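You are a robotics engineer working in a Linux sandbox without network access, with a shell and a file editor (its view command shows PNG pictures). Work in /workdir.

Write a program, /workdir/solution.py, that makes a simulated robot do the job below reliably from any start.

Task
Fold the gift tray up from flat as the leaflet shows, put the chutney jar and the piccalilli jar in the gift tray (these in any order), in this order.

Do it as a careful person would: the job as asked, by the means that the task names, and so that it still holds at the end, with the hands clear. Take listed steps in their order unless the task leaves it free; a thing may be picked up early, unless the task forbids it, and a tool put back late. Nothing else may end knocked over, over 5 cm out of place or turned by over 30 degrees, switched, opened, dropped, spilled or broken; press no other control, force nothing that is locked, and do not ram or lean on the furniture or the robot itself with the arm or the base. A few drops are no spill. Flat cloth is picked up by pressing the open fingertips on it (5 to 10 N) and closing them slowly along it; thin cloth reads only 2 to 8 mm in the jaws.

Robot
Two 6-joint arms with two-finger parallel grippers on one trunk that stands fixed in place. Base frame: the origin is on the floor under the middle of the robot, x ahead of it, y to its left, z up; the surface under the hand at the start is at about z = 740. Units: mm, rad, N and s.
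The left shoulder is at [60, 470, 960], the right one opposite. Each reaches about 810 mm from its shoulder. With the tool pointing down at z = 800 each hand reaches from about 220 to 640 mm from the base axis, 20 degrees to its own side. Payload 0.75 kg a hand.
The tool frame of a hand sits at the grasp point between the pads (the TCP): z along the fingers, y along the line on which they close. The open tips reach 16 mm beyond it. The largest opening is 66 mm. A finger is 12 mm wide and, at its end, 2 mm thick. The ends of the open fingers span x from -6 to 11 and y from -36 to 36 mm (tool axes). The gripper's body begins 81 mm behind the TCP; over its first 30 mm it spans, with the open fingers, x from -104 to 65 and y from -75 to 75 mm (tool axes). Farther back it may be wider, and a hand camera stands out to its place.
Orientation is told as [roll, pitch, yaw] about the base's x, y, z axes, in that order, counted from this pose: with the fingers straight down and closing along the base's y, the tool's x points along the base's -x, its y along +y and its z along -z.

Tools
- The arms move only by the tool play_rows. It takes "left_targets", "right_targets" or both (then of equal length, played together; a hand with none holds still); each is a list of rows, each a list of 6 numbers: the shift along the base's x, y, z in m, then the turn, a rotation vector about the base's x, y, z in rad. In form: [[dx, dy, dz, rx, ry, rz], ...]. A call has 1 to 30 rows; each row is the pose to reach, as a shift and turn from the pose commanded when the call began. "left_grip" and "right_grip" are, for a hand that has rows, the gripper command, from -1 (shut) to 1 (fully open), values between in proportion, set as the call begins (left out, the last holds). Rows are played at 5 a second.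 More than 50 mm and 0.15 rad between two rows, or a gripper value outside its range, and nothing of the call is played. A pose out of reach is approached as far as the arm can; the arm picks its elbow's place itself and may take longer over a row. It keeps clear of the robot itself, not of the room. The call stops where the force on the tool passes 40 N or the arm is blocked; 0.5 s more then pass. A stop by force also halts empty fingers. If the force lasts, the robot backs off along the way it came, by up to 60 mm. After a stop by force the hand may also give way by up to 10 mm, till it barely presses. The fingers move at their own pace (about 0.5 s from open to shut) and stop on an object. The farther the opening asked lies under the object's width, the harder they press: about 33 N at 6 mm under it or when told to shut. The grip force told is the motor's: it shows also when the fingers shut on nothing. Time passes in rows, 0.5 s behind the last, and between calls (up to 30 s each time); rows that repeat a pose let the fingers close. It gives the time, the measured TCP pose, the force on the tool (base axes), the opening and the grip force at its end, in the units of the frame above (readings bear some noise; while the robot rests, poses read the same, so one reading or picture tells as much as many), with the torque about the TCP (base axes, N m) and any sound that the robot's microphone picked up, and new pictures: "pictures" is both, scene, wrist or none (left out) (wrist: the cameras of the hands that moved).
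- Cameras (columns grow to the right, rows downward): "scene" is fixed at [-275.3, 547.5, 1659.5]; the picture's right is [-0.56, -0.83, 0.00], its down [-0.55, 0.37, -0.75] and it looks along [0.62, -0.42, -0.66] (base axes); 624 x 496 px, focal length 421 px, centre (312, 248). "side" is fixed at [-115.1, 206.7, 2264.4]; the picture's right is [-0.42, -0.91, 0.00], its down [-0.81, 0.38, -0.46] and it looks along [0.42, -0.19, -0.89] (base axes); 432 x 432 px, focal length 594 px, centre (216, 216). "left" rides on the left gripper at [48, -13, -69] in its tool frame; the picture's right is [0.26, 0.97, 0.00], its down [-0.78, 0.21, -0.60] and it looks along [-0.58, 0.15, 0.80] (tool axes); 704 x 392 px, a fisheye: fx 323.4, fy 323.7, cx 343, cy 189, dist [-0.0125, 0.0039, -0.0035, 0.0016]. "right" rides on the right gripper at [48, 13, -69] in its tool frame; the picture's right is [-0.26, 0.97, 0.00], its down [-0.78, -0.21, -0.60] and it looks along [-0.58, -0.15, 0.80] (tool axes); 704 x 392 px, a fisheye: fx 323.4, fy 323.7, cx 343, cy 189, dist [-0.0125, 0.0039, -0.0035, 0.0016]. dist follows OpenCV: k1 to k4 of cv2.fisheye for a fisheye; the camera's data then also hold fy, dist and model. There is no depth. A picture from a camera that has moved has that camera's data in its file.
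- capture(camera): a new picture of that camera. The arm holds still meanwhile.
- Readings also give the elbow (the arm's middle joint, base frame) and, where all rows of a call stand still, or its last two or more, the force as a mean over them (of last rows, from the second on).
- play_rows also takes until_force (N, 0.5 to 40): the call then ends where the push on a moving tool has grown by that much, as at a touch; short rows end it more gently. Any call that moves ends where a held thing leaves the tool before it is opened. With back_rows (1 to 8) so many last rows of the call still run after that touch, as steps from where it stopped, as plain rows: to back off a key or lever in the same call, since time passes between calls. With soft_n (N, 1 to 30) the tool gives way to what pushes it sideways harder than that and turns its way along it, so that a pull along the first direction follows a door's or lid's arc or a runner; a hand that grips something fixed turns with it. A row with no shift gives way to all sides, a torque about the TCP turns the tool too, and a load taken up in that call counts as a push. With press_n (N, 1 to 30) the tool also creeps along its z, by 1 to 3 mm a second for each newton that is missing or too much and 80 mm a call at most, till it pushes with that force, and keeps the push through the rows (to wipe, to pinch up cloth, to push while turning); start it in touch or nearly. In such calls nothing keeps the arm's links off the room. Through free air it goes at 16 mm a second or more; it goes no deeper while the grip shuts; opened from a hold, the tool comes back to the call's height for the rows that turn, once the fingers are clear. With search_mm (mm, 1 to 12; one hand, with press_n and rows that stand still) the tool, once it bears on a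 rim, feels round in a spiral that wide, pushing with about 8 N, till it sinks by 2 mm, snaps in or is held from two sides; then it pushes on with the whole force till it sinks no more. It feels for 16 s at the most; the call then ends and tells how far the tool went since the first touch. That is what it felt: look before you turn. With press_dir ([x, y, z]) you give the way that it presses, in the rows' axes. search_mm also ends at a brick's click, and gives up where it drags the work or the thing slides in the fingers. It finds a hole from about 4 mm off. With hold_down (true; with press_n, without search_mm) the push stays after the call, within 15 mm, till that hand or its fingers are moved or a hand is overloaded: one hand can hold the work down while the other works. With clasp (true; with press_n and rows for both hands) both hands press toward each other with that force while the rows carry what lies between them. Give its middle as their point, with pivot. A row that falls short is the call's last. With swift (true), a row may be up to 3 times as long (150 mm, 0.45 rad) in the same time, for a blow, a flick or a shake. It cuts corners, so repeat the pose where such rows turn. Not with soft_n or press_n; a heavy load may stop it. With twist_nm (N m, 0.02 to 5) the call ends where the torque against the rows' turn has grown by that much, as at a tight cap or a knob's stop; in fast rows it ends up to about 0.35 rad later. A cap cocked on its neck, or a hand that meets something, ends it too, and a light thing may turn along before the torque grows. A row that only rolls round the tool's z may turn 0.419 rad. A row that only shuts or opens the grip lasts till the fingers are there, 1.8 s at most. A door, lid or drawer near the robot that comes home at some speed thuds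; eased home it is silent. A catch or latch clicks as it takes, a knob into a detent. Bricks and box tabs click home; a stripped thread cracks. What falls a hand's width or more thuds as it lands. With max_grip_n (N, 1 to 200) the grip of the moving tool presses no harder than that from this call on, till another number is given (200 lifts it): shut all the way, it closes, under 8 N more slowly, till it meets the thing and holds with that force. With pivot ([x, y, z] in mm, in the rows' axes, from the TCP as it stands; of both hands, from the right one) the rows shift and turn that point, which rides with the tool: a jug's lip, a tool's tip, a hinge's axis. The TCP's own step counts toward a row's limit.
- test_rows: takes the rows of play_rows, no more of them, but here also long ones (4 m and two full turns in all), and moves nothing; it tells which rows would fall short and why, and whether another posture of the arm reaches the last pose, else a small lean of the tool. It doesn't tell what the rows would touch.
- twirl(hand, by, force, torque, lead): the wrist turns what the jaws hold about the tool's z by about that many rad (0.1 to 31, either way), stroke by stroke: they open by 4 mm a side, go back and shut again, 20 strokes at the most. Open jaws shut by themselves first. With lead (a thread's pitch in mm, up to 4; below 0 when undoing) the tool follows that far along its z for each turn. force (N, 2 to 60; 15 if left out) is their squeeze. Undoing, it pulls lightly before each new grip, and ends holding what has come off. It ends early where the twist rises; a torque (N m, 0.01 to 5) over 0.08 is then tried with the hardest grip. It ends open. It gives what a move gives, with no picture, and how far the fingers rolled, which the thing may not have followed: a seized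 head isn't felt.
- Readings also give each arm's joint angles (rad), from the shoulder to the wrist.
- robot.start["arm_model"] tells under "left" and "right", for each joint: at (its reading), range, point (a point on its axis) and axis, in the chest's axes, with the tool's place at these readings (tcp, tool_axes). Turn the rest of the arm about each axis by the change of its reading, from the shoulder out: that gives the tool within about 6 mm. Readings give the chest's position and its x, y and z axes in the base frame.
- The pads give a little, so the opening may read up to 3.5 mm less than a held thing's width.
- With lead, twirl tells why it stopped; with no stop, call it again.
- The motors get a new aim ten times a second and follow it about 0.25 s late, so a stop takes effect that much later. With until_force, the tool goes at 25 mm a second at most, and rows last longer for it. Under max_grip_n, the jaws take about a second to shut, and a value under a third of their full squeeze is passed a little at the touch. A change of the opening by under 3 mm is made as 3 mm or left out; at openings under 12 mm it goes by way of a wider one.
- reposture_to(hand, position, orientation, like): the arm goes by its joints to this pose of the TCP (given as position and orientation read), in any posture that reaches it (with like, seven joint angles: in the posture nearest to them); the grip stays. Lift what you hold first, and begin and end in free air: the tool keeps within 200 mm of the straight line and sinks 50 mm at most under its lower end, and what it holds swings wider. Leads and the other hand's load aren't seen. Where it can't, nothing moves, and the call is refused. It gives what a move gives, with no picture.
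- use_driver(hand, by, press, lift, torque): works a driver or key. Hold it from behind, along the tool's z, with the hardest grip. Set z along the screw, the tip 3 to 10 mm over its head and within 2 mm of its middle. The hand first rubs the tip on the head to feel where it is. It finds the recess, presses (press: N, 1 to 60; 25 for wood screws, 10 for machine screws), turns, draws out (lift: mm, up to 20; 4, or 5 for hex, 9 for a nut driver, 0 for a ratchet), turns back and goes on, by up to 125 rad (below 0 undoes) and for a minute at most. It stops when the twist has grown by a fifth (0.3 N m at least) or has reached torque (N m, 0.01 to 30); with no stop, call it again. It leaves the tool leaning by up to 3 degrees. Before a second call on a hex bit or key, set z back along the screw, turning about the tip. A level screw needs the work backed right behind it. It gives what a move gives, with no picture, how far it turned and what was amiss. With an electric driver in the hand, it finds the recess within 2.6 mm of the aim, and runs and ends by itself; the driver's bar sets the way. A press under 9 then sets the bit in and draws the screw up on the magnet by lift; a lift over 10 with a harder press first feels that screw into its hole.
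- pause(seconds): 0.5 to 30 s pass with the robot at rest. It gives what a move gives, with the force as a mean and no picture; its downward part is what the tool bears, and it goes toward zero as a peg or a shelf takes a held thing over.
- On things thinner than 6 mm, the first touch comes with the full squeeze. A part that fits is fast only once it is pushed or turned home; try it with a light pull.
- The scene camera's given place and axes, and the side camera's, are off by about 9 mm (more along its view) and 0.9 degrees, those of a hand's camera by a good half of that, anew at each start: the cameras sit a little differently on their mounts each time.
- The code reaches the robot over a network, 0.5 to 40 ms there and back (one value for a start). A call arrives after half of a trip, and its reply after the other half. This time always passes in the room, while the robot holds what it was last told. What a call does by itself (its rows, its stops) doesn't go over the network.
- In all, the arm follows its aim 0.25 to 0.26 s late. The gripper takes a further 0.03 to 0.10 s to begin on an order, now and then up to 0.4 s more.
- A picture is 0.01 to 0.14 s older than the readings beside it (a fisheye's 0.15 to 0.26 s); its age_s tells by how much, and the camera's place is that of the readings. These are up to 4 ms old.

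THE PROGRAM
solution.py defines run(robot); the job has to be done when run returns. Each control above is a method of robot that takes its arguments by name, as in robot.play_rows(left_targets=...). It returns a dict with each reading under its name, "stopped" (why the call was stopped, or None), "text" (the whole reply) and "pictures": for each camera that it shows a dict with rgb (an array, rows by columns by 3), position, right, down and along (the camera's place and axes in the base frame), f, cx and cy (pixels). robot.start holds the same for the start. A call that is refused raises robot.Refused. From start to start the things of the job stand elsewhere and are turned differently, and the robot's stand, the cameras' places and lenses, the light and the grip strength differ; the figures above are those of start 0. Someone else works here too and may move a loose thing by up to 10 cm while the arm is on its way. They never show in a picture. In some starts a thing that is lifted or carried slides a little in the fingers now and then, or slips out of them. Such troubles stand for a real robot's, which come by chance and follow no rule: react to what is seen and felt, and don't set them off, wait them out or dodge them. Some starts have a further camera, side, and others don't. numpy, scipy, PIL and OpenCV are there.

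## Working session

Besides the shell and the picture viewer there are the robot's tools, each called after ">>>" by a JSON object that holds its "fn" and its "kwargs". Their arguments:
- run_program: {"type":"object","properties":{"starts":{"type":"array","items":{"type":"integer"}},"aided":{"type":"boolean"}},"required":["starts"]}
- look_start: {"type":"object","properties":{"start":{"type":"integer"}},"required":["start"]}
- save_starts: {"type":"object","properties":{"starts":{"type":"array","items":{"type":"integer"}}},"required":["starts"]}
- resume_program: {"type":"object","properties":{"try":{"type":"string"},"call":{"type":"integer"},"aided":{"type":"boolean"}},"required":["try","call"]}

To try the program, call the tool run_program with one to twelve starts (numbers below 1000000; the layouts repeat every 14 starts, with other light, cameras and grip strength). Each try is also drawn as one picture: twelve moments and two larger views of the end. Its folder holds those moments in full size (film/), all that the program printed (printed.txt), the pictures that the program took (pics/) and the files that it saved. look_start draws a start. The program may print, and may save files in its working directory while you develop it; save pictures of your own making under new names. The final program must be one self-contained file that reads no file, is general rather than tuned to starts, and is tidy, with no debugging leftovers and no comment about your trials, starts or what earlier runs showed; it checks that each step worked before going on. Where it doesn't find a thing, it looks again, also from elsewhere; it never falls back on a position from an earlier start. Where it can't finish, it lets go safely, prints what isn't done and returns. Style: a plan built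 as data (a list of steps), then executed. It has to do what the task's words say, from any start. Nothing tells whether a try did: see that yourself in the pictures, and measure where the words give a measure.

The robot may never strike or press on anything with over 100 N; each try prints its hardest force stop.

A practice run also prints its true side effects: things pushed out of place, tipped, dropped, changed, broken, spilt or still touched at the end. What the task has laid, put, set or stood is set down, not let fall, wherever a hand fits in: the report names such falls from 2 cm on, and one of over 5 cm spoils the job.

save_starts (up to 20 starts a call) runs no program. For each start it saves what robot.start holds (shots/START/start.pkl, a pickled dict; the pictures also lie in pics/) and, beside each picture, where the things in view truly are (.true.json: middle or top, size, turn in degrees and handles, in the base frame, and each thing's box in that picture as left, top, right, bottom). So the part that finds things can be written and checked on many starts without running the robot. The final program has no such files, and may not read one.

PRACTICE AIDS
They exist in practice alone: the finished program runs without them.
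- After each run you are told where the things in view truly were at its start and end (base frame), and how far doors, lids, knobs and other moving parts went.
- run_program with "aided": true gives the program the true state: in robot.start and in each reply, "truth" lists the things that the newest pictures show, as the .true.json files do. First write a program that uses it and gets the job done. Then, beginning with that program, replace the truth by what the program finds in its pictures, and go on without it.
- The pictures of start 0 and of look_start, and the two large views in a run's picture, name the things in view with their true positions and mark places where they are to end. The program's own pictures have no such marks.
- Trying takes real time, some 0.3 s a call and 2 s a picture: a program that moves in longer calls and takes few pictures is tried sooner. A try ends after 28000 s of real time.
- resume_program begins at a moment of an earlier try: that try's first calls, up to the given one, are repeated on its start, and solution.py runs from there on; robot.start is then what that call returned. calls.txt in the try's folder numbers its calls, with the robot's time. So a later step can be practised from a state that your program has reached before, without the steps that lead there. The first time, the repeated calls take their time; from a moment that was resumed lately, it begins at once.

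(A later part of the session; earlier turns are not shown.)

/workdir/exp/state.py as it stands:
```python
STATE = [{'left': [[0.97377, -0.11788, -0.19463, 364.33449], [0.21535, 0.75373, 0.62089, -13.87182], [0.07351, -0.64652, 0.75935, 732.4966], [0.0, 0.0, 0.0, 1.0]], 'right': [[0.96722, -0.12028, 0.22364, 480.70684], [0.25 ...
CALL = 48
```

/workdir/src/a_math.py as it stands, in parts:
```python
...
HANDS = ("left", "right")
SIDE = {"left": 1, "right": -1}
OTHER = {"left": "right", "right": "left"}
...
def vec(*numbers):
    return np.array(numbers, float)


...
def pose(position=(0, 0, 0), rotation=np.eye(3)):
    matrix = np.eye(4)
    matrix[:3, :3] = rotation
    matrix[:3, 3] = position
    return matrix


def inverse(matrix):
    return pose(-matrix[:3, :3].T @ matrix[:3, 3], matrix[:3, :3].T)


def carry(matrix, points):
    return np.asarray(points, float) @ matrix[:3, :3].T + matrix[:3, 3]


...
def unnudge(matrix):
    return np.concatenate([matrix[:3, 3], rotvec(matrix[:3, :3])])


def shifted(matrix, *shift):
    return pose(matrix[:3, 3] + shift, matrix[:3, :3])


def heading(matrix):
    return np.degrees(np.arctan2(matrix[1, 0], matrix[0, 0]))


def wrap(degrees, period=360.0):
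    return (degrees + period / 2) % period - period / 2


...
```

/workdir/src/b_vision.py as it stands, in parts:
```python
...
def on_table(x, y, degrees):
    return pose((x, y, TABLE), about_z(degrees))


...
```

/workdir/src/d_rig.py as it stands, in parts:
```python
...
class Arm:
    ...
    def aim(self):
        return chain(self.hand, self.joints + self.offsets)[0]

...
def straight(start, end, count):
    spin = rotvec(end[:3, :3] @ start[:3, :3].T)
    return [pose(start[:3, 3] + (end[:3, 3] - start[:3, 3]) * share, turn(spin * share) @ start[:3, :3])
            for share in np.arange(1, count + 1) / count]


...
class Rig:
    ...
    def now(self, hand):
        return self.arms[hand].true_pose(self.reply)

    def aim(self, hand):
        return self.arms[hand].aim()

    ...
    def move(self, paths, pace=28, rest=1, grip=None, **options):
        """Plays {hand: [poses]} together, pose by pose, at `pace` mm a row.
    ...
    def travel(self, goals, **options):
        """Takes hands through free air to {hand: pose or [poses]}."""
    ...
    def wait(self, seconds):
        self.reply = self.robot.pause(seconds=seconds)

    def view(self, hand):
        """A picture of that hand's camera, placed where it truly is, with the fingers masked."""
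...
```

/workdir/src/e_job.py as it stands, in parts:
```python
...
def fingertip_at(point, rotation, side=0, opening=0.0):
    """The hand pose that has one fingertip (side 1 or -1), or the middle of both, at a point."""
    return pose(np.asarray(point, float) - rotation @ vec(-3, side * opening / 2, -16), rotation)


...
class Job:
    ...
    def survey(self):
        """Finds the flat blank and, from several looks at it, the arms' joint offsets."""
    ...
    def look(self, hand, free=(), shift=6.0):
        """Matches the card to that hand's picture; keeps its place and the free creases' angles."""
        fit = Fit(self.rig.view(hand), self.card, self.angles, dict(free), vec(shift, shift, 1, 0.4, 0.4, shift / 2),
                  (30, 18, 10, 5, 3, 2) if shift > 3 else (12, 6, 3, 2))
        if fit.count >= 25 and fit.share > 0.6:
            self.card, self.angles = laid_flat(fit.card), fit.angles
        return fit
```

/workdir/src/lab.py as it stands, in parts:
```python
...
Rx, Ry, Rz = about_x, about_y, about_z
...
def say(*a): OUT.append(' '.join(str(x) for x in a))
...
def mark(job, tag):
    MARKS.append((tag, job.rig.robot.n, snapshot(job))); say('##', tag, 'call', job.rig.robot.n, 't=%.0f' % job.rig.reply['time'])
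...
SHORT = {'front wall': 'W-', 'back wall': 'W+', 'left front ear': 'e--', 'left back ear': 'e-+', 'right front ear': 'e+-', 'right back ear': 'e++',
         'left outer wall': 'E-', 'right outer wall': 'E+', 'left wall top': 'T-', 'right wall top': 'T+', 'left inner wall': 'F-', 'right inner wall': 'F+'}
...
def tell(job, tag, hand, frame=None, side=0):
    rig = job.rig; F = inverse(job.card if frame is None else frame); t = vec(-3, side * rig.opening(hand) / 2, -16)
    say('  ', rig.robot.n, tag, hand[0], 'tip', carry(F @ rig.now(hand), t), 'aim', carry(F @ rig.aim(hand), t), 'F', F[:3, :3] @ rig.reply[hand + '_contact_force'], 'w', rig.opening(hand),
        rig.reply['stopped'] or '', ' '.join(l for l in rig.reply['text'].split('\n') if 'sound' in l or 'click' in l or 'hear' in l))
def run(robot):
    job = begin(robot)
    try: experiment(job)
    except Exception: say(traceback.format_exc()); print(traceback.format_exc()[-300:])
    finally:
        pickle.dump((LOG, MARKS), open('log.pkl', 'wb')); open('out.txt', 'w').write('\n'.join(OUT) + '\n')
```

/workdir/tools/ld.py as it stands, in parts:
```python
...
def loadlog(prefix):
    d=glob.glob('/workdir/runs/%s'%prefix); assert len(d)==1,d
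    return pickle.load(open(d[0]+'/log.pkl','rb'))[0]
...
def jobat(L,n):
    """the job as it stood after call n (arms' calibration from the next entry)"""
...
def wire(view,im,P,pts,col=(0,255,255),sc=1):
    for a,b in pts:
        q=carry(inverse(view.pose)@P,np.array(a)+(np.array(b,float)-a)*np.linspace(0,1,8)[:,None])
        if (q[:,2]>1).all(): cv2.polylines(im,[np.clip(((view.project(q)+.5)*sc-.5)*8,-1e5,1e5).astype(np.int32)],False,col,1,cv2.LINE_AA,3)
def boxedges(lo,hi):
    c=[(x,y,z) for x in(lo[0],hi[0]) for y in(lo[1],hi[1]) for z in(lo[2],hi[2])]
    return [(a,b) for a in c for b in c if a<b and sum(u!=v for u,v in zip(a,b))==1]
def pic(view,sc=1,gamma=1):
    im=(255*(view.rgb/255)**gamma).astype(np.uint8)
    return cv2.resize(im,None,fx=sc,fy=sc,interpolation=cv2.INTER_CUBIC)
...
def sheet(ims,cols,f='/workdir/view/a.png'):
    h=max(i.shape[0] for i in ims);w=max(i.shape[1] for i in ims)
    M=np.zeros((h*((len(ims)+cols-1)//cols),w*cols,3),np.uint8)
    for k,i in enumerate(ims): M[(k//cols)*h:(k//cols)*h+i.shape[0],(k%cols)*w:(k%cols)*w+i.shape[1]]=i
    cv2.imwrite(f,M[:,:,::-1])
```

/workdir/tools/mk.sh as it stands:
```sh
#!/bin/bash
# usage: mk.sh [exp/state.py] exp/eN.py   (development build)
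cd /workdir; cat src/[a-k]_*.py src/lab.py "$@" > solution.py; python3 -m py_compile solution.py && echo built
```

>>> {"fn": "run_program", "kwargs": {"starts": [11], "aided": true}}

```text
start 11: the program ran to its end; ended at 32 s after 13 calls; force stops 0; side effects: none; picture: runs/015_start11/film.png
truly, at the start (base frame, mm): gift tray middle [401.0, -32.0, 741.0], turned 16.0 degrees; chutney jar middle [456.0, 213.0, 762.0], turned 161.0 degrees; gift tray inside top [400.0, -28.0, 742.0], turned 16.0 degrees; piccalilli jar middle [236.0, -280.0, 762.0], turned -87.0 degrees; gift tray front wall middle [424.0, -111.0, 741.0], turned to -0.0 degrees (shut 90.0, open 0.0); gift tray left front ear middle [320.0, -139.0, 741.0], turned to -0.0 degrees (shut 90.0, open 0.0); gift tray right front ear middle [527.0, -79.0, 741.0], turned to -0.0 degrees (shut 90.0, open 0.0); gift tray left outer wall middle [294.0, -63.0, 741.0], turned to 0.0 degrees (shut 90.0, open 0.0); gift tray left back ear middle [276.0, 16.0, 741.0], turned to 0.0 degrees (shut 90.0, open 0.0); gift tray left wall top middle [267.0, -71.0, 741.0], turned to -0.0 degrees (shut 90.0, open 0.0); gift tray back wall middle [379.0, 47.0, 741.0], turned to -0.0 degrees (shut 90.0, open 0.0); gift tray left inner wall middle [240.0, -78.0, 741.0], turned to -0.0 degrees (shut 90.0, open 0.0); gift tray right outer wall middle [509.0, -1.0, 741.0], turned to 0.0 degrees (shut 90.0, open 0.0); gift tray right wall top middle [536.0, 7.0, 741.0], turned to -0.0 degrees (shut 90.0, open 0.0); gift tray right inner wall middle [563.0, 15.0, 741.0], turned to -0.0 degrees (shut 90.0, open 0.0); gift tray right back ear middle [483.0, 76.0, 741.0], turned to -0.0 degrees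 (shut 90.0, open 0.0)
truly, at the end (base frame, mm): gift tray middle [401.0, -32.0, 741.0], turned 16.0 degrees; chutney jar middle [456.0, 213.0, 762.0], turned 161.0 degrees; gift tray inside top [400.0, -28.0, 742.0], turned 16.0 degrees; piccalilli jar middle [236.0, -280.0, 762.0], turned -87.0 degrees; gift tray front wall middle [424.0, -111.0, 741.0], turned to -0.0 degrees (shut 90.0, open 0.0); gift tray back wall middle [379.0, 47.0, 741.0], turned to -0.0 degrees (shut 90.0, open 0.0); gift tray left front ear middle [320.0, -139.0, 741.0], turned to -0.0 degrees (shut 90.0, open 0.0); gift tray left outer wall middle [294.0, -63.0, 741.0], turned to 0.0 degrees (shut 90.0, open 0.0); gift tray right back ear middle [483.0, 76.0, 741.0], turned to -0.0 degrees (shut 90.0, open 0.0); gift tray left wall top middle [267.0, -71.0, 741.0], turned to -0.0 degrees (shut 90.0, open 0.0); gift tray left back ear middle [276.0, 16.0, 741.0], turned to 0.0 degrees (shut 90.0, open 0.0); gift tray left inner wall middle [240.0, -78.0, 741.0], turned to -0.0 degrees (shut 90.0, open 0.0); gift tray right front ear middle [527.0, -79.0, 741.0], turned to -0.0 degrees (shut 90.0, open 0.0); gift tray right outer wall middle [509.0, -1.0, 741.0], turned to 0.0 degrees (shut 90.0, open 0.0); gift tray right wall top middle [536.0, 7.0, 741.0], turned to -0.0 degrees (shut 90.0, open 0.0); gift tray right inner wall middle [563.0, 15.0, 741.0], turned to -0.0 degrees (shut 90.0, open 0.0)
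truly, parts that move: gift tray front wall turns from 90 (shut) to 0 (open) degrees: -0 at the start, -0 to -0 on the way, -0 at the end; gift tray left front ear turns from 90 (shut) to 0 (open) degrees: -0 at the start, -0 to -0 on the way, -0 at the end; gift tray right front ear turns from 90 (shut) to 0 (open) degrees: -0 at the start, -0 to -0 on the way, -0 at the end; gift tray left outer wall turns from 90 (shut) to 0 (open) degrees: 0 at the start, 0 to 0 on the way, 0 at the end; gift tray left back ear turns from 90 (shut) to 0 (open) degrees: 0 at the start, 0 to 0 on the way, 0 at the end; gift tray left wall top turns from 90 (shut) to 0 (open) degrees: -0 at the start, -0 to -0 on the way, -0 at the end; gift tray back wall turns from 90 (shut) to 0 (open) degrees: -0 at the start, -0 to -0 on the way, -0 at the end; gift tray left inner wall turns from 90 (shut) to 0 (open) degrees: -0 at the start, -0 to -0 on the way, -0 at the end
```

```bash
cd /workdir; cat runs/015_start11/out.txt; cat > /tmp/g.py <<'EOF'
exec(open('/workdir/tools/ld.py').read())
L=loadlog('015_start11')
BOX=[((-20,-75,81),(20,75,111)),((-25,-35,111),(25,35,200)),((55,-22,75),(108,22,130)),((-66,-31,55),(-30,31,95))]
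ims=[]
for n,h in ((5,'left'),(6,'left'),(7,'left'),(8,'left')):
    job=jobat(L,n); v=job.rig.view(h); im=pic(v,2.5,0.45); o=OTHER[h]
    for lo,hi in BOX: wire(v,im,job.rig.now(o),boxedges(lo,hi),sc=2.5)
    ims.append(im[100:800,550:1300][::-1,::-1])
sheet(ims,2)
EOF
python3 /tmp/g.py
```

```text
## survey call 4 t=12
5 0 66
6 0 0
7 90 0
8 90 66
9 135 30
right hand would fall short: row 14, 15, 16, 17, 18, 19 (row 14: the arm is stretched; short by 8.0 mm and 0.0 rad; no clear posture reaches the last pose from here)
right hand would fall short: row 14, 15, 16, 17, 18, 19 (row 14: the arm is stretched; short by 7.0 mm and 0.0 rad; no clear posture reaches the last pose from here)
```

View /workdir/view/a.png

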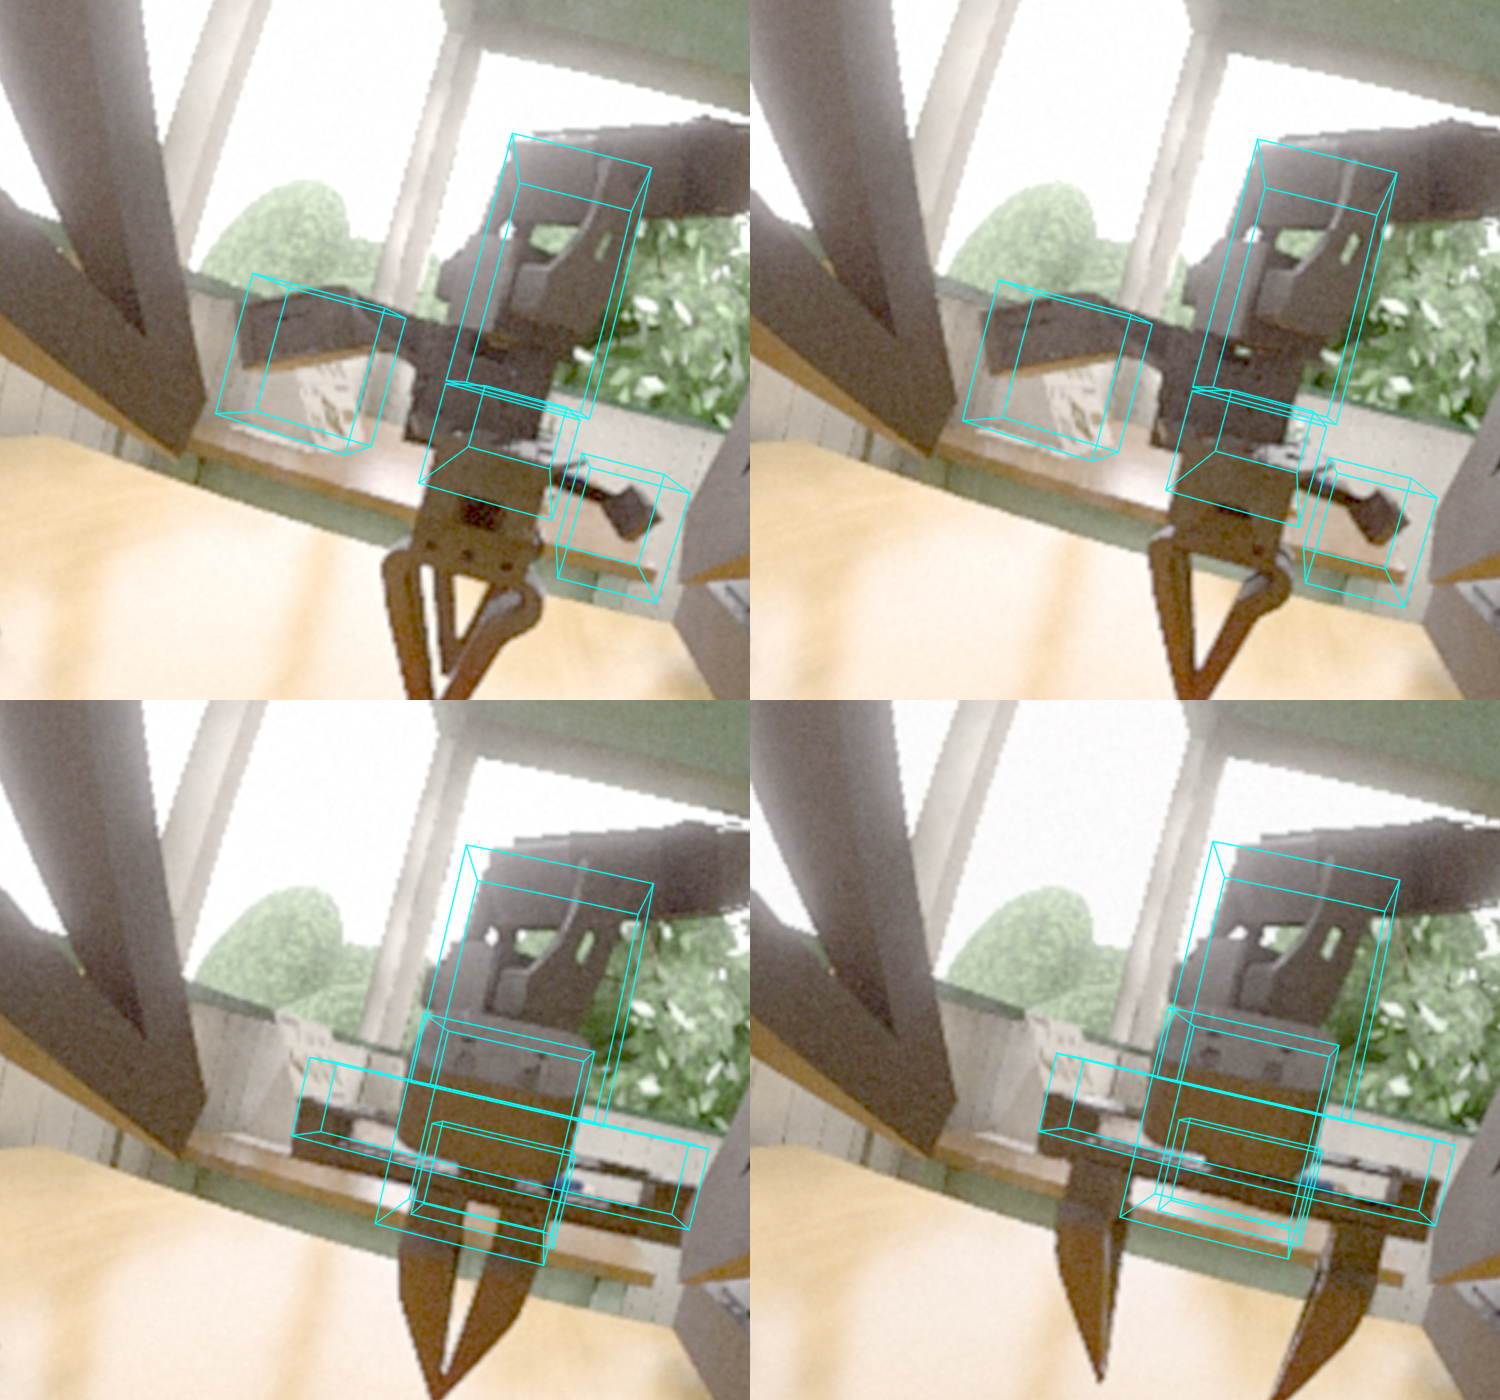

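```bash
cd /workdir
cat >> src/lab.py <<'EOF'
def true_state(job):
    """truth in the job's frame: (card pose, angles)"""
    T = job.rig.robot.T; g = T['gift tray']; P = on_table(g['centre'][0], g['centre'][1], g['yaw'])
    if not hasattr(job, 'flip'):
        job.flip = 1 if abs(wrap(heading(job.card) - g['yaw'])) < 90 else -1
        job.bridge = job.card @ inverse(P @ pose((0, 0, 0), Rz(90 - 90 * job.flip)))
    sg = {'+': job.flip, '-': -job.flip}; kinds = {'W': 'wall', 'e': 'ear', 'E': 'end', 'T': 'top', 'F': 'flap'}
    angles = {(kinds[k[0]], *[sg[c] for c in k[1:]]): T[n]['now'] for n, k in SHORT.items() if n in T}
    return job.bridge @ P @ pose((0, 0, 0), Rz(90 - 90 * job.flip)), angles
def brief(angles):
    return ' '.join('%s%s=%.0f' % ({'wall': 'W', 'ear': 'e', 'end': 'E', 'top': 'T', 'flap': 'F'}[n[0]], ''.join('+' if v > 0 else '-' for v in n[1:]), a) for n, a in sorted(angles.items()) if abs(a) > 1.5)
def peek(job, tag=''):
    spy = job.rig.robot; spy.capture(camera='scene'); P, A = true_state(job)
    say('   T', spy.n, tag, P[:2, 3], '%.0f' % heading(P), 'z%.0f tilt%.0f' % (spy.T['gift tray']['centre'][2], spy.T['gift tray']['tilt']), brief(A)); return P, A
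def sync(job, hand=None, tag=''):
    P, A = peek(job, tag); job.card = P; job.angles.update(A)
    if hand:
        f = job.look(hand, shift=3); say('     fit', hand, f.count, '%.2f' % f.share, unnudge(inverse(P) @ f.card) * (1, 1, 1, 57, 57, 57))
EOF
cat > exp/d1.py <<'EOF'
def station(job, hand, axis):
    """frame with +x toward the hand's own side, along the card's y (axis=90) or x (axis=0)"""
    k = min((axis, axis + 180), key=lambda k: abs(wrap(heading(job.card) + k - 90 * SIDE[hand])))
    return job.card @ pose((0, 0, 0), Rz(k)), (1 if k < 180 else -1)
def worker(F, hand, x, z, tilt, y=0, opening=66):
    s = SIDE[hand]
    return F @ fingertip_at((x, y, z), Ry(tilt) @ Rz(-90 * s), s, opening)
def polar(c, r, a): return c + r * np.cos(np.radians(a)), 1 + r * np.sin(np.radians(a))
def park(job, **kw):
    job.rig.travel({h: pose((390, 150 * s, 900), Rz(-70 * s) @ Ry(-20)) for h, s in SIDE.items()}, grip=dict.fromkeys(HANDS, 66), pictures='wrist')
def catch(job, hand):
    rig, other, s = job.rig, OTHER[hand], SIDE[hand]
    F, sign = station(job, hand, 90)
    hold = lambda z, dx=0: F @ fingertip_at((-20 + dx + min(z - 4, 0) * 0.5, 0, z), Ry(-20))
    T = lambda x, z: worker(F, hand, x, z, 58)
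    rig.travel({hand: T(118, 70), other: hold(70)}, grip={other: 40, hand: 66})
    for attempt in range(3):
        rig.travel({hand: [T(112, 30), T(112, 10)], other: [hold(30), hold(14)]}, pictures='wrist')
        sync(job, hand); F, sign = station(job, hand, 90)
        P = lambda h, sd: carry(inverse(F) @ rig.now(h), vec(-3, sd * 33, -16))
        rig.move({other: [hold(4), hold(-5)], hand: [T(112, 4), T(112, -0.5)]}, pace=4, rest=0); line = 'down %s %s' % (P(hand, s)[::2], P(other, 0)[::2])
        rig.move({other: [hold(-5, 30)]}, pace=5, rest=0); line += ' drag %s %s' % (P(hand, s)[::2], P(other, 0)[::2])
        x0 = P(hand, s)[0]
        stop = rig.move({hand: [T(x0 - 12, 6), T(x0 - 18, 20), T(x0 - 25, 33), T(x0 - 35, 44), T(x0 - 45, 48)]}, pace=15, rest=1, pictures='wrist'); line += ' lift %s %s %s' % (P(hand, s)[::2], P(other, 0)[::2], stop)
        say(line); peek(job, 'lifted')
        rig.move({hand: [T(x0 - 20, 40), T(x0 + 15, 40), T(x0 + 15, 60)], other: [hold(-5, 25), hold(0, 15), hold(40, 10)]}, pace=15, pictures='wrist')
        sync(job, hand, 'released'); F, sign = station(job, hand, 90)
        if job.angles['wall', sign] > 15: break
    rig.move({other: [hold(80)], hand: [T(125, 80)]})
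def squeeze(job, dwell):
    rig = job.rig
    def path(hand, points):
        F, sign = station(job, hand, 90)
        return [worker(F, hand, *polar(56, r, a), t, opening=0) for r, a, t in points]
    rig.travel({h: path(h, [(110, 45, 32), (78, 18, 32)]) for h in HANDS}, grip=dict.fromkeys(HANDS, 0))
    rig.move({h: path(h, [(55, 18, 32), (47, 30, 34), (44, 50, 38), (42, 70, 42), (42, 90, 45), (42, 110, 45), (42, 130, 45)]) for h in HANDS}, pace=8, rest=2)
    for h in HANDS: tell(job, 'sq', h)
    peek(job, 'squeezed'); rig.wait(dwell); peek(job, 'dwelt')
    rig.move({h: path(h, [(44, 110, 45), (50, 85, 40), (65, 65, 35), (110, 70, 30)]) for h in HANDS}, pace=15)
    park(job); sync(job, 'left', 'after squeeze')
def wall_grip(job, hand, card, side, z=30, x=-40):
    """holder pose on the wall `side`, looking toward the other hand's side once that wall is the near one"""
    s = SIDE[hand]; e = side * -s
    return card @ fingertip_at((e * x, side * 56, z), Rz(90 - 90 * e) @ Ry(-25))
def take_wall(job, hand, side):
    rig = job.rig
    rig.travel({hand: wall_grip(job, hand, job.card, side, 80)}, grip={hand: 40}, pictures='wrist'); sync(job, hand)
    rig.move({hand: [wall_grip(job, hand, job.card, side, 65), wall_grip(job, hand, job.card, side, 30)]}, pace=15)
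    say('grip', rig.grip(hand, 0, rest=3)); peek(job, 'gripped')
def let_go(job, hand, side):
    rig = job.rig; rig.grip(hand, 30, rest=1); rig.move({hand: [shifted(rig.aim(hand), 0, 0, 50)]})
def ears(job, hand):
    rig = job.rig; F, e = station(job, hand, 0)
    for sy in (1, -1):
        W = lambda x, y, z: worker(F, hand, x, z, 30, y=sy * y, opening=0)
        arc = lambda a, r=42: W(83.4 + r * np.cos(np.radians(a)), 56 - r * np.sin(np.radians(a)), 25)
        rig.travel({hand: [W(118, 84, 70), W(118, 84, 25)]}, grip={hand: 0})
        stop = rig.move({hand: [arc(a) for a in (-20, 0, 20, 40, 60, 80, 100, 120, 135, 152)]}, pace=15, rest=2); tell(job, 'ear', hand, F); peek(job, 'swept')
        rig.move({hand: [arc(a) for a in (120, 90, 60)] + [W(115, 20, 70)]}, pace=20); peek(job, 'ear free')
def raise_end(job, hand):
    rig, other = job.rig, OTHER[hand]; F, e = station(job, hand, 0); held = rig.aim(other)
    pitch = lambda a: F @ pose((-85.7, 0, 0), Ry(-a)) @ pose((85.7, 0, 0)) @ inverse(F) @ held
    T = lambda x, z: worker(F, hand, x, z, 42)
    rig.travel({hand: [T(215, 70), T(215, 12)]}, grip={hand: 66})
    rig.move({other: [pitch(4), pitch(8)]}, pace=5, rest=2, pictures='wrist'); peek(job, 'pitched')
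    rig.move({hand: [T(170, 12)]}, pace=15, rest=0)
    rig.move({other: [held], hand: [T(*polar(85.7, 85, 18))]}, pace=6, rest=0); peek(job, 'under')
    rig.move({hand: [T(*polar(85.7, r, a)) for r, a in ((78, 30), (65, 45), (52, 60), (44, 75), (42, 87))]}, pace=10, rest=3, pictures='wrist'); tell(job, 'end up', hand, F, SIDE[hand]); peek(job, 'end up')
    rig.move({hand: [T(125, 35), T(175, 40), T(225, 40)]}, pace=20, pictures='wrist'); peek(job, 'end free')
def roll_end(job, hand, side):
    rig, other = job.rig, OTHER[hand]; F, e = station(job, hand, 0)
    T = lambda x, z, t, w=44: worker(F, hand, x, z, t, opening=w)
    rig.travel({hand: T(215, 30, 48)}, grip={hand: 44})
    rig.move({hand: [T(150, 30, 50), T(110, 36, 52)]}, pace=12, rest=0); peek(job, 'roll 1')
    rig.move({hand: [T(90, 36, 52), T(89, 36, 35)]}, pace=6, rest=1, pictures='wrist'); tell(job, 'roll', hand, F, SIDE[hand]); peek(job, 'roll 2')
    let_go(job, other, side); rig.travel({other: pose((390, 150 * SIDE[other], 860), Rz(-85 * SIDE[other]) @ Ry(-30))}, grip={other: 66}, pictures='wrist'); peek(job, 'holder off')
    rig.move({hand: [T(89, 36, 18), T(89, 34, 0)]}, pace=6, rest=1); peek(job, 'roll 3')
    for w, z in ((34, 25), (22, 16), (10, 14)):
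        rig.move({hand: [T(89, z, 0, w)]}, grip={hand: w}, pace=6, rest=1); tell(job, 'close', hand, F, SIDE[hand]); peek(job, 'w %d' % w)
    rig.grip(hand, 0, rest=4); tell(job, 'pinch', hand, F, SIDE[hand]); say(rig.reply['text'][:300]); peek(job, 'pinched')
    rig.grip(hand, 30, rest=2); rig.move({hand: [shifted(rig.aim(hand), 0, 0, 70)]}); park(job); sync(job, hand, 'rolled')
EOF
cat > exp/e11.py <<'EOF'
def experiment(job):
    rig = job.rig
    job.survey(); peek(job); mark(job, 'survey'); park(job)
    for hand in ('right', 'left'):
        catch(job, hand); park(job); sync(job, hand); mark(job, 'catch ' + hand)
    squeeze(job, 20); mark(job, 'walls')
    F, side = station(job, 'right', 90)
    take_wall(job, 'left', side)
    goal = on_table(390, 0, 90 * side * -1)
    grip = inverse(job.card) @ rig.aim('left')
    rig.move({'left': [shifted(p @ grip, 0, 0, 4) for p in straight(job.card, goal, 8)] + [goal @ grip]}, pace=15, rest=2, pictures='wrist'); sync(job, 'right', 'carried'); mark(job, 'carried')
    ears(job, 'right'); mark(job, 'ears')
    raise_end(job, 'right'); mark(job, 'raised')
    roll_end(job, 'right', side); mark(job, 'rolled')
EOF
tools/mk.sh exp/d1.py exp/e11.py
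```

```text
built
```

>>> {"fn": "run_program", "kwargs": {"starts": [11,6], "aided": true}}

```text
start 11: the program ran to its end; ended at 88 s after 38 calls; force stops 0; side effects: none; picture: runs/016_start11/film.png
truly, at the start (base frame, mm): gift tray middle [401.0, -32.0, 741.0], turned 16.0 degrees; chutney jar middle [456.0, 213.0, 762.0], turned 161.0 degrees; gift tray inside top [400.0, -28.0, 742.0], turned 16.0 degrees; piccalilli jar middle [236.0, -280.0, 762.0], turned -87.0 degrees; gift tray front wall middle [424.0, -111.0, 741.0], turned to -0.0 degrees (shut 90.0, open 0.0); gift tray left front ear middle [320.0, -139.0, 741.0], turned to -0.0 degrees (shut 90.0, open 0.0); gift tray right front ear middle [527.0, -79.0, 741.0], turned to -0.0 degrees (shut 90.0, open 0.0); gift tray left outer wall middle [294.0, -63.0, 741.0], turned to 0.0 degrees (shut 90.0, open 0.0); gift tray left back ear middle [276.0, 16.0, 741.0], turned to 0.0 degrees (shut 90.0, open 0.0); gift tray left wall top middle [267.0, -71.0, 741.0], turned to -0.0 degrees (shut 90.0, open 0.0); gift tray back wall middle [379.0, 47.0, 741.0], turned to -0.0 degrees (shut 90.0, open 0.0); gift tray left inner wall middle [240.0, -78.0, 741.0], turned to -0.0 degrees (shut 90.0, open 0.0); gift tray right outer wall middle [509.0, -1.0, 741.0], turned to 0.0 degrees (shut 90.0, open 0.0); gift tray right wall top middle [536.0, 7.0, 741.0], turned to -0.0 degrees (shut 90.0, open 0.0); gift tray right inner wall middle [563.0, 15.0, 741.0], turned to -0.0 degrees (shut 90.0, open 0.0); gift tray right back ear middle [483.0, 76.0, 741.0], turned to -0.0 degrees (shut 90.0, open 0.0)
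truly, at the end (base frame, mm): gift tray middle [414.0, -48.0, 741.0], turned 23.0 degrees; chutney jar middle [456.0, 213.0, 762.0], turned 161.0 degrees; gift tray inside top [412.0, -44.0, 742.0], turned 23.0 degrees; piccalilli jar middle [236.0, -280.0, 762.0], turned -87.0 degrees; gift tray left front ear middle [336.0, -142.0, 765.0], turned to -1.1 degrees (shut 90.0, open 0.0); gift tray front wall middle [435.0, -100.0, 767.0], turned to 87.6 degrees (shut 90.0, open 0.0); gift tray left outer wall middle [310.0, -91.0, 741.0], turned to 0.0 degrees (shut 90.0, open 0.0); gift tray back wall middle [386.0, 18.0, 762.0], turned to 53.6 degrees (shut 90.0, open 0.0); gift tray right back ear middle [486.0, 59.0, 761.0], turned to 0.2 degrees (shut 90.0, open 0.0); gift tray left wall top middle [284.0, -101.0, 741.0], turned to 0.1 degrees (shut 90.0, open 0.0); gift tray left inner wall middle [258.0, -112.0, 741.0], turned to 0.0 degrees (shut 90.0, open 0.0); gift tray left back ear middle [287.0, -24.0, 761.0], turned to -0.1 degrees (shut 90.0, open 0.0); gift tray right front ear middle [535.0, -59.0, 765.0], turned to -1.1 degrees (shut 90.0, open 0.0); gift tray right outer wall middle [517.0, -5.0, 741.0], turned to 0.0 degrees (shut 90.0, open 0.0); gift tray right wall top middle [543.0, 6.0, 741.0], turned to 0.1 degrees (shut 90.0, open 0.0); gift tray right inner wall middle [569.0, 17.0, 741.0], turned to 0.1 degrees (shut 90.0, open 0.0)
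truly, parts that move: gift tray front wall turns from 90 (shut) to 0 (open) degrees: -0 at the start, -0 to 146.7 on the way, 87.6 at the end; gift tray left front ear turns from 90 (shut) to 0 (open) degrees: -0 at the start, -11.5 to -0 on the way, -1.1 at the end; gift tray right front ear turns from 90 (shut) to 0 (open) degrees: -0 at the start, -11.5 to -0 on the way, -1.1 at the end; gift tray left outer wall turns from 90 (shut) to 0 (open) degrees: 0 at the start, 0 to 0.3 on the way, 0 at the end; gift tray left back ear turns from 90 (shut) to 0 (open) degrees: 0 at the start, -0.1 to 0 on the way, -0.1 at the end; gift tray left wall top turns from 90 (shut) to 0 (open) degrees: -0 at the start, -0.3 to 0.1 on the way, 0.1 at the end; gift tray back wall turns from 90 (shut) to 0 (open) degrees: -0 at the start, -0 to 92.8 on the way, 53.6 at the end; gift tray left inner wall turns from 90 (shut) to 0 (open) degrees: -0 at the start, -0.2 to -0 on the way, 0 at the end
^^^^^^^^^^^^^^^^^^^^^^^^^^^^^^^^^^^^^^^^^^^^^^^^^^^^^^^^^^^^^^^^^^^^
  File "solution.py", line 602, in travel
    stop = self.move(paths, **options)
  File "solution.py", line 576, in move
    raise Trouble(f"the {hand} hand cannot reach there")
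<run_path>.Trouble: the left hand cannot reach there

start 6: the program ran to its end; ended at 125 s after 67 calls; force stops 0; side effects: none; picture: runs/016_start6/film.png
truly, at the start (base frame, mm): gift tray middle [372.0, -61.0, 741.0], turned -24.0 degrees; chutney jar middle [451.0, 257.0, 762.0], turned -40.0 degrees; gift tray inside top [374.0, -58.0, 742.0], turned -24.0 degrees; piccalilli jar middle [547.0, -341.0, 762.0], turned 119.0 degrees; gift tray left back ear middle [306.0, 56.0, 741.0], turned to 0.0 degrees (shut 90.0, open 0.0); gift tray back wall middle [405.0, 14.0, 741.0], turned to -0.0 degrees (shut 90.0, open 0.0); gift tray left outer wall middle [270.0, -16.0, 741.0], turned to 0.0 degrees (shut 90.0, open 0.0); gift tray left wall top middle [244.0, -5.0, 741.0], turned to -0.0 degrees (shut 90.0, open 0.0); gift tray left inner wall middle [218.0, 6.0, 741.0], turned to -0.0 degrees (shut 90.0, open 0.0); gift tray right back ear middle [503.0, -31.0, 741.0], turned to -0.0 degrees (shut 90.0, open 0.0); gift tray left front ear middle [241.0, -92.0, 741.0], turned to -0.0 degrees (shut 90.0, open 0.0); gift tray front wall middle [339.0, -137.0, 741.0], turned to -0.0 degrees (shut 90.0, open 0.0); gift tray right outer wall middle [475.0, -106.0, 741.0], turned to 0.0 degrees (shut 90.0, open 0.0); gift tray right wall top middle [501.0, -118.0, 741.0], turned to -0.0 degrees (shut 90.0, open 0.0); gift tray right front ear middle [439.0, -178.0, 741.0], turned to -0.0 degrees (shut 90.0, open 0.0); gift tray right inner wall middle [526.0, -129.0, 741.0], turned to -0.0 degrees (shut 90.0, open 0.0)
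truly, at the end (base frame, mm): gift tray middle [359.0, -97.0, 741.0], turned -28.0 degrees; chutney jar middle [451.0, 257.0, 762.0], turned -40.0 degrees; gift tray inside top [361.0, -93.0, 742.0], turned -28.0 degrees; piccalilli jar middle [547.0, -341.0, 762.0], turned 119.0 degrees; gift tray front wall middle [321.0, -169.0, 742.0], turned to 1.9 degrees (shut 90.0, open 0.0); gift tray left front ear middle [226.0, -117.0, 742.0], turned to 0.2 degrees (shut 90.0, open 0.0); gift tray left outer wall middle [260.0, -44.0, 741.0], turned to 0.0 degrees (shut 90.0, open 0.0); gift tray back wall middle [393.0, -33.0, 761.0], turned to 51.5 degrees (shut 90.0, open 0.0); gift tray left wall top middle [235.0, -31.0, 741.0], turned to -0.0 degrees (shut 90.0, open 0.0); gift tray right front ear middle [417.0, -218.0, 742.0], turned to 0.1 degrees (shut 90.0, open 0.0); gift tray left back ear middle [297.0, 17.0, 760.0], turned to 0.0 degrees (shut 90.0, open 0.0); gift tray right outer wall middle [458.0, -149.0, 741.0], turned to 0.0 degrees (shut 90.0, open 0.0); gift tray right wall top middle [483.0, -162.0, 741.0], turned to 0.0 degrees (shut 90.0, open 0.0); gift tray left inner wall middle [211.0, -18.0, 741.0], turned to 0.0 degrees (shut 90.0, open 0.0); gift tray right back ear middle [488.0, -84.0, 760.0], turned to 0.2 degrees (shut 90.0, open 0.0); gift tray right inner wall middle [508.0, -175.0, 741.0], turned to 0.0 degrees (shut 90.0, open 0.0)
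truly, parts that move: gift tray left back ear turns from 90 (shut) to 0 (open) degrees: 0 at the start, 0 to 0 on the way, 0 at the end; gift tray back wall turns from 90 (shut) to 0 (open) degrees: -0 at the start, -0 to 105.2 on the way, 51.5 at the end; gift tray left outer wall turns from 90 (shut) to 0 (open) degrees: 0 at the start, 0 to 0.5 on the way, 0 at the end; gift tray left wall top turns from 90 (shut) to 0 (open) degrees: -0 at the start, -0 to -0 on the way, -0 at the end; gift tray left inner wall turns from 90 (shut) to 0 (open) degrees: -0 at the start, -0 to -0 on the way, 0 at the end; gift tray right back ear turns from 90 (shut) to 0 (open) degrees: -0 at the start, -0 to 0.2 on the way, 0.2 at the end; gift tray left front ear turns from 90 (shut) to 0 (open) degrees: -0 at the start, -0 to 0.3 on the way, 0.2 at the end; gift tray front wall turns from 90 (shut) to 0 (open) degrees: -0 at the start, -0 to 2 on the way, 1.9 at the end
arried')
    ~~~~~~~~^^^^^^^^^^^^^^^^^^^^^^^^^^^^^^^^^^^^^^^^^^^^^^^^^^^^^^^^^^^^^^^^^^^^^^^^^^^^^^^^^^^^^^^^^^^^^^^^^^^^^^^^^^^^^^^^^^^^^^^^^^^^^^^^
  File "solution.py", line 576, in move
    raise Trouble(f"the {hand} hand cannot reach there")
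<run_path>.Trouble: the left hand cannot reach there
```

```bash
cd /workdir; sed -i 's/print(traceback.format_exc()\[-300:\])/print(traceback.format_exc().strip().split(chr(10))[-1])/' src/lab.py; for s in 11 6; do grep -v '^  File\|^    [~^a-z]\|^Trace' runs/016_start$s/out.txt | cut -c1-170; done
```

```text
   T 5  [400.9 -30. ] 17 z741 tilt0 
## survey call 5 t=12
   T 9  [400.9 -30. ] 17 z741 tilt0 
     fit right 88 1.00 [-0.2 -0.1  0.5  0.1 -0.1  0.1]
down [111.4   2.9] [-19.8   5.4] drag [111.7   2.9] [4.9 5.7] lift [77.9 51.5] [5.1 5.8] None
   T 13 lifted [405.9 -30.9] 18 z741 tilt0 W-=67
   T 15 released [398.8 -23. ] 18 z741 tilt0 W-=30
     fit right 89 0.86 [-0.5  0.   0.4  0.   0.  -0.3]
   T 18  [398.8 -23. ] 18 z741 tilt0 W-=30
     fit right 124 0.98 [-0.1 -1.2 -0.2 -0.3  0.1 -0.3]
## catch right call 18 t=33
   T 21  [398.8 -23. ] 18 z741 tilt0 W-=30
     fit left 84 0.99 [-1.6  0.1  0.  -0.2 -0.  -0.4]
down [111.4   2. ] [-21.1   4.5] drag [111.2   2.1] [-13.5   4.6] lift [68.4 48.4] [-15.7   4.4] None
   T 25 lifted [418.9 -27.8] 23 z741 tilt0 W-=30 W+=60
   T 27 released [407.9 -27.9] 23 z741 tilt0 W-=30 W+=26
     fit left 85 0.94 [-2.2  1.3  0.6  0.  -0.   0.1]
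   T 30  [407.9 -27.9] 23 z741 tilt0 W-=30 W+=26
     fit left 107 0.84 [-0.2  0.8  0.7  0.2  0.   0.1]
## catch left call 30 t=52
   32 sq l tip [ 4.6 31.  30.2] aim [ 0.  29.  33.2] F [-0.4  8.1  3.8] w 0.0  
   32 sq r tip [  6.5 -43.5  32.5] aim [ -0.  -29.   33.2] F [-6.7 -4.7  5. ] w 0.0  
   T 33 squeezed [424.1 -51.7] 24 z741 tilt0 e--=-6 e+-=-6 W-=145 W+=86
   T 35 dwelt [423.1 -49.7] 24 z741 tilt0 e--=-12 e+-=-12 W-=147 W+=93
   T 38 after squeeze [414.1 -45.8] 24 z741 tilt0 W-=88 W+=54
     fit left 76 0.58 [-0.7 -0.4 -0.3  0.1 -0.1 -0.5]
## walls call 38 t=88
         ~~~~~~~~~~^^^^^
<run_path>.Trouble: the left hand cannot reach there

   T 5  [377.5 -59.3] 157 z741 tilt0 
## survey call 5 t=14
   T 9  [377.5 -59.3] 157 z741 tilt0 
     fit right 88 0.98 [ 2.2  0.3 -0.5 -0.2 -0.2  0.2]
down [112.9   1.2] [-21.2   3. ] drag [112.4   1.2] [-6.9  2.9] lift [69.4 48.5] [-7.4  3. ] None
   T 13 lifted [385.5 -62.2] 156 z741 tilt0 
   T 15 released [378.5 -58.2] 156 z741 tilt0 
     fit right 94 1.00 [ 2.   0.4 -0.2 -0.1 -0.1 -0.1]
   T 17  [378.5 -58.2] 156 z741 tilt0 
     fit right 86 0.98 [ 2.5  0.9 -0.8 -0.2  0.2 -0. ]
down [112.6   1.2] [-20.3   3.3] drag [112.4   1.3] [-4.2  3.1] lift [71.  47.7] [-3.1  3. ] None
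   T 21 lifted [384.5 -63.2] 155 z741 tilt0 W+=2
   T 23 released [383.5 -60.2] 155 z741 tilt0 W+=2
     fit right 96 0.99 [ 3.2  0.2  0.1 -0.3 -0.1  0.1]
   T 25  [383.5 -60.2] 155 z741 tilt0 W+=2
     fit right 88 0.97 [ 3.3  0.7 -0.3 -0.3 -0.2 -0.2]
down [112.6   1.1] [-21.    2.8] drag [112.3   1.2] [-6.4  2.9] lift [69.6 47.5] [-4.4  3. ] None
   T 29 lifted [385.5 -65.2] 154 z741 tilt0 
   T 31 released [380.5 -62.2] 154 z741 tilt0 
     fit right 92 0.98 [ 2.6 -0.3  0.  -0.2 -0.2 -0.5]
   T 34  [380.5 -62.2] 154 z741 tilt0 
     fit right 114 1.00 [-1.   0.  -0.3  0.1  0.2 -0.7]
## catch right call 34 t=56
   T 37  [380.5 -62.2] 154 z741 tilt0 
     fit left 91 0.97 [ 1.4 -1.2 -0.2  0.2  0.2 -0.8]
down [111.8   2.2] [-20.3   3.7] drag [117.7   2.3] [7.3 3.9] lift [73.8 41. ] [8.6 3.9] None
   T 41 lifted [387.4 -53.1] 153 z741 tilt0 W-=7
   T 43 released [380.5 -60.2] 153 z741 tilt0 W-=7
     fit left 96 0.95 [ 1.5 -0.9  0.3  0.2  0.1 -0.6]
   T 45  [380.5 -60.2] 153 z741 tilt0 W-=7
     fit left 80 0.84 [ 1.2 -0.9  0.4  0.3  0.3 -0.4]
down [110.8   2.3] [-19.8   3.8] drag [110.7   2.3] [8.7 3.9] lift [76.2 41. ] [9.2 3.9] None
   T 49 lifted [398.3 -36. ] 152 z741 tilt0 W-=105 W+=2
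   T 51 released [391.3 -44.1] 152 z741 tilt0 W-=52 W+=2
     fit left 86 0.87 [ 1.5 -0.4  0.4  0.1  0.2  0. ]
   T 54  [391.3 -44.1] 152 z741 tilt0 W-=52 W+=2
     fit left 113 0.89 [ 0.7 -0.9 -0.4  0.  -0.  -0.1]
## catch left call 54 t=82
   56 sq l tip [  1.2 -28.6  31.4] aim [  0.  -29.   33.2] F [ 8.4 -0.9  1.8] w 0.0  
   56 sq r tip [-1.  30.4 31.1] aim [ 0.  29.  33.2] F [0.9 4.4 2.6] w 0.0  
   T 57 squeezed [364.8 -94.4] 153 z741 tilt0 W-=52 W+=2
   T 59 dwelt [364.9 -95.4] 153 z741 tilt0 W-=52 W+=2
   T 62 after squeeze [364.9 -95.4] 153 z741 tilt0 W-=52 W+=2
     fit left 144 0.95 [ 0.8  0.6  0.3 -0.1 -0.1 -0.3]
## walls call 62 t=118
   T 64  [364.9 -95.4] 153 z741 tilt0 W-=52 W+=2
     fit left 60 0.98 [ 2.  -1.9 -2.4  0.  -0.2 -0.1]
grip 0.0
   T 67 gripped [364.9 -95.4] 153 z741 tilt0 W-=52 W+=2
         ~~~~~~~~~~^^^^^
<run_path>.Trouble: the left hand cannot reach there
```

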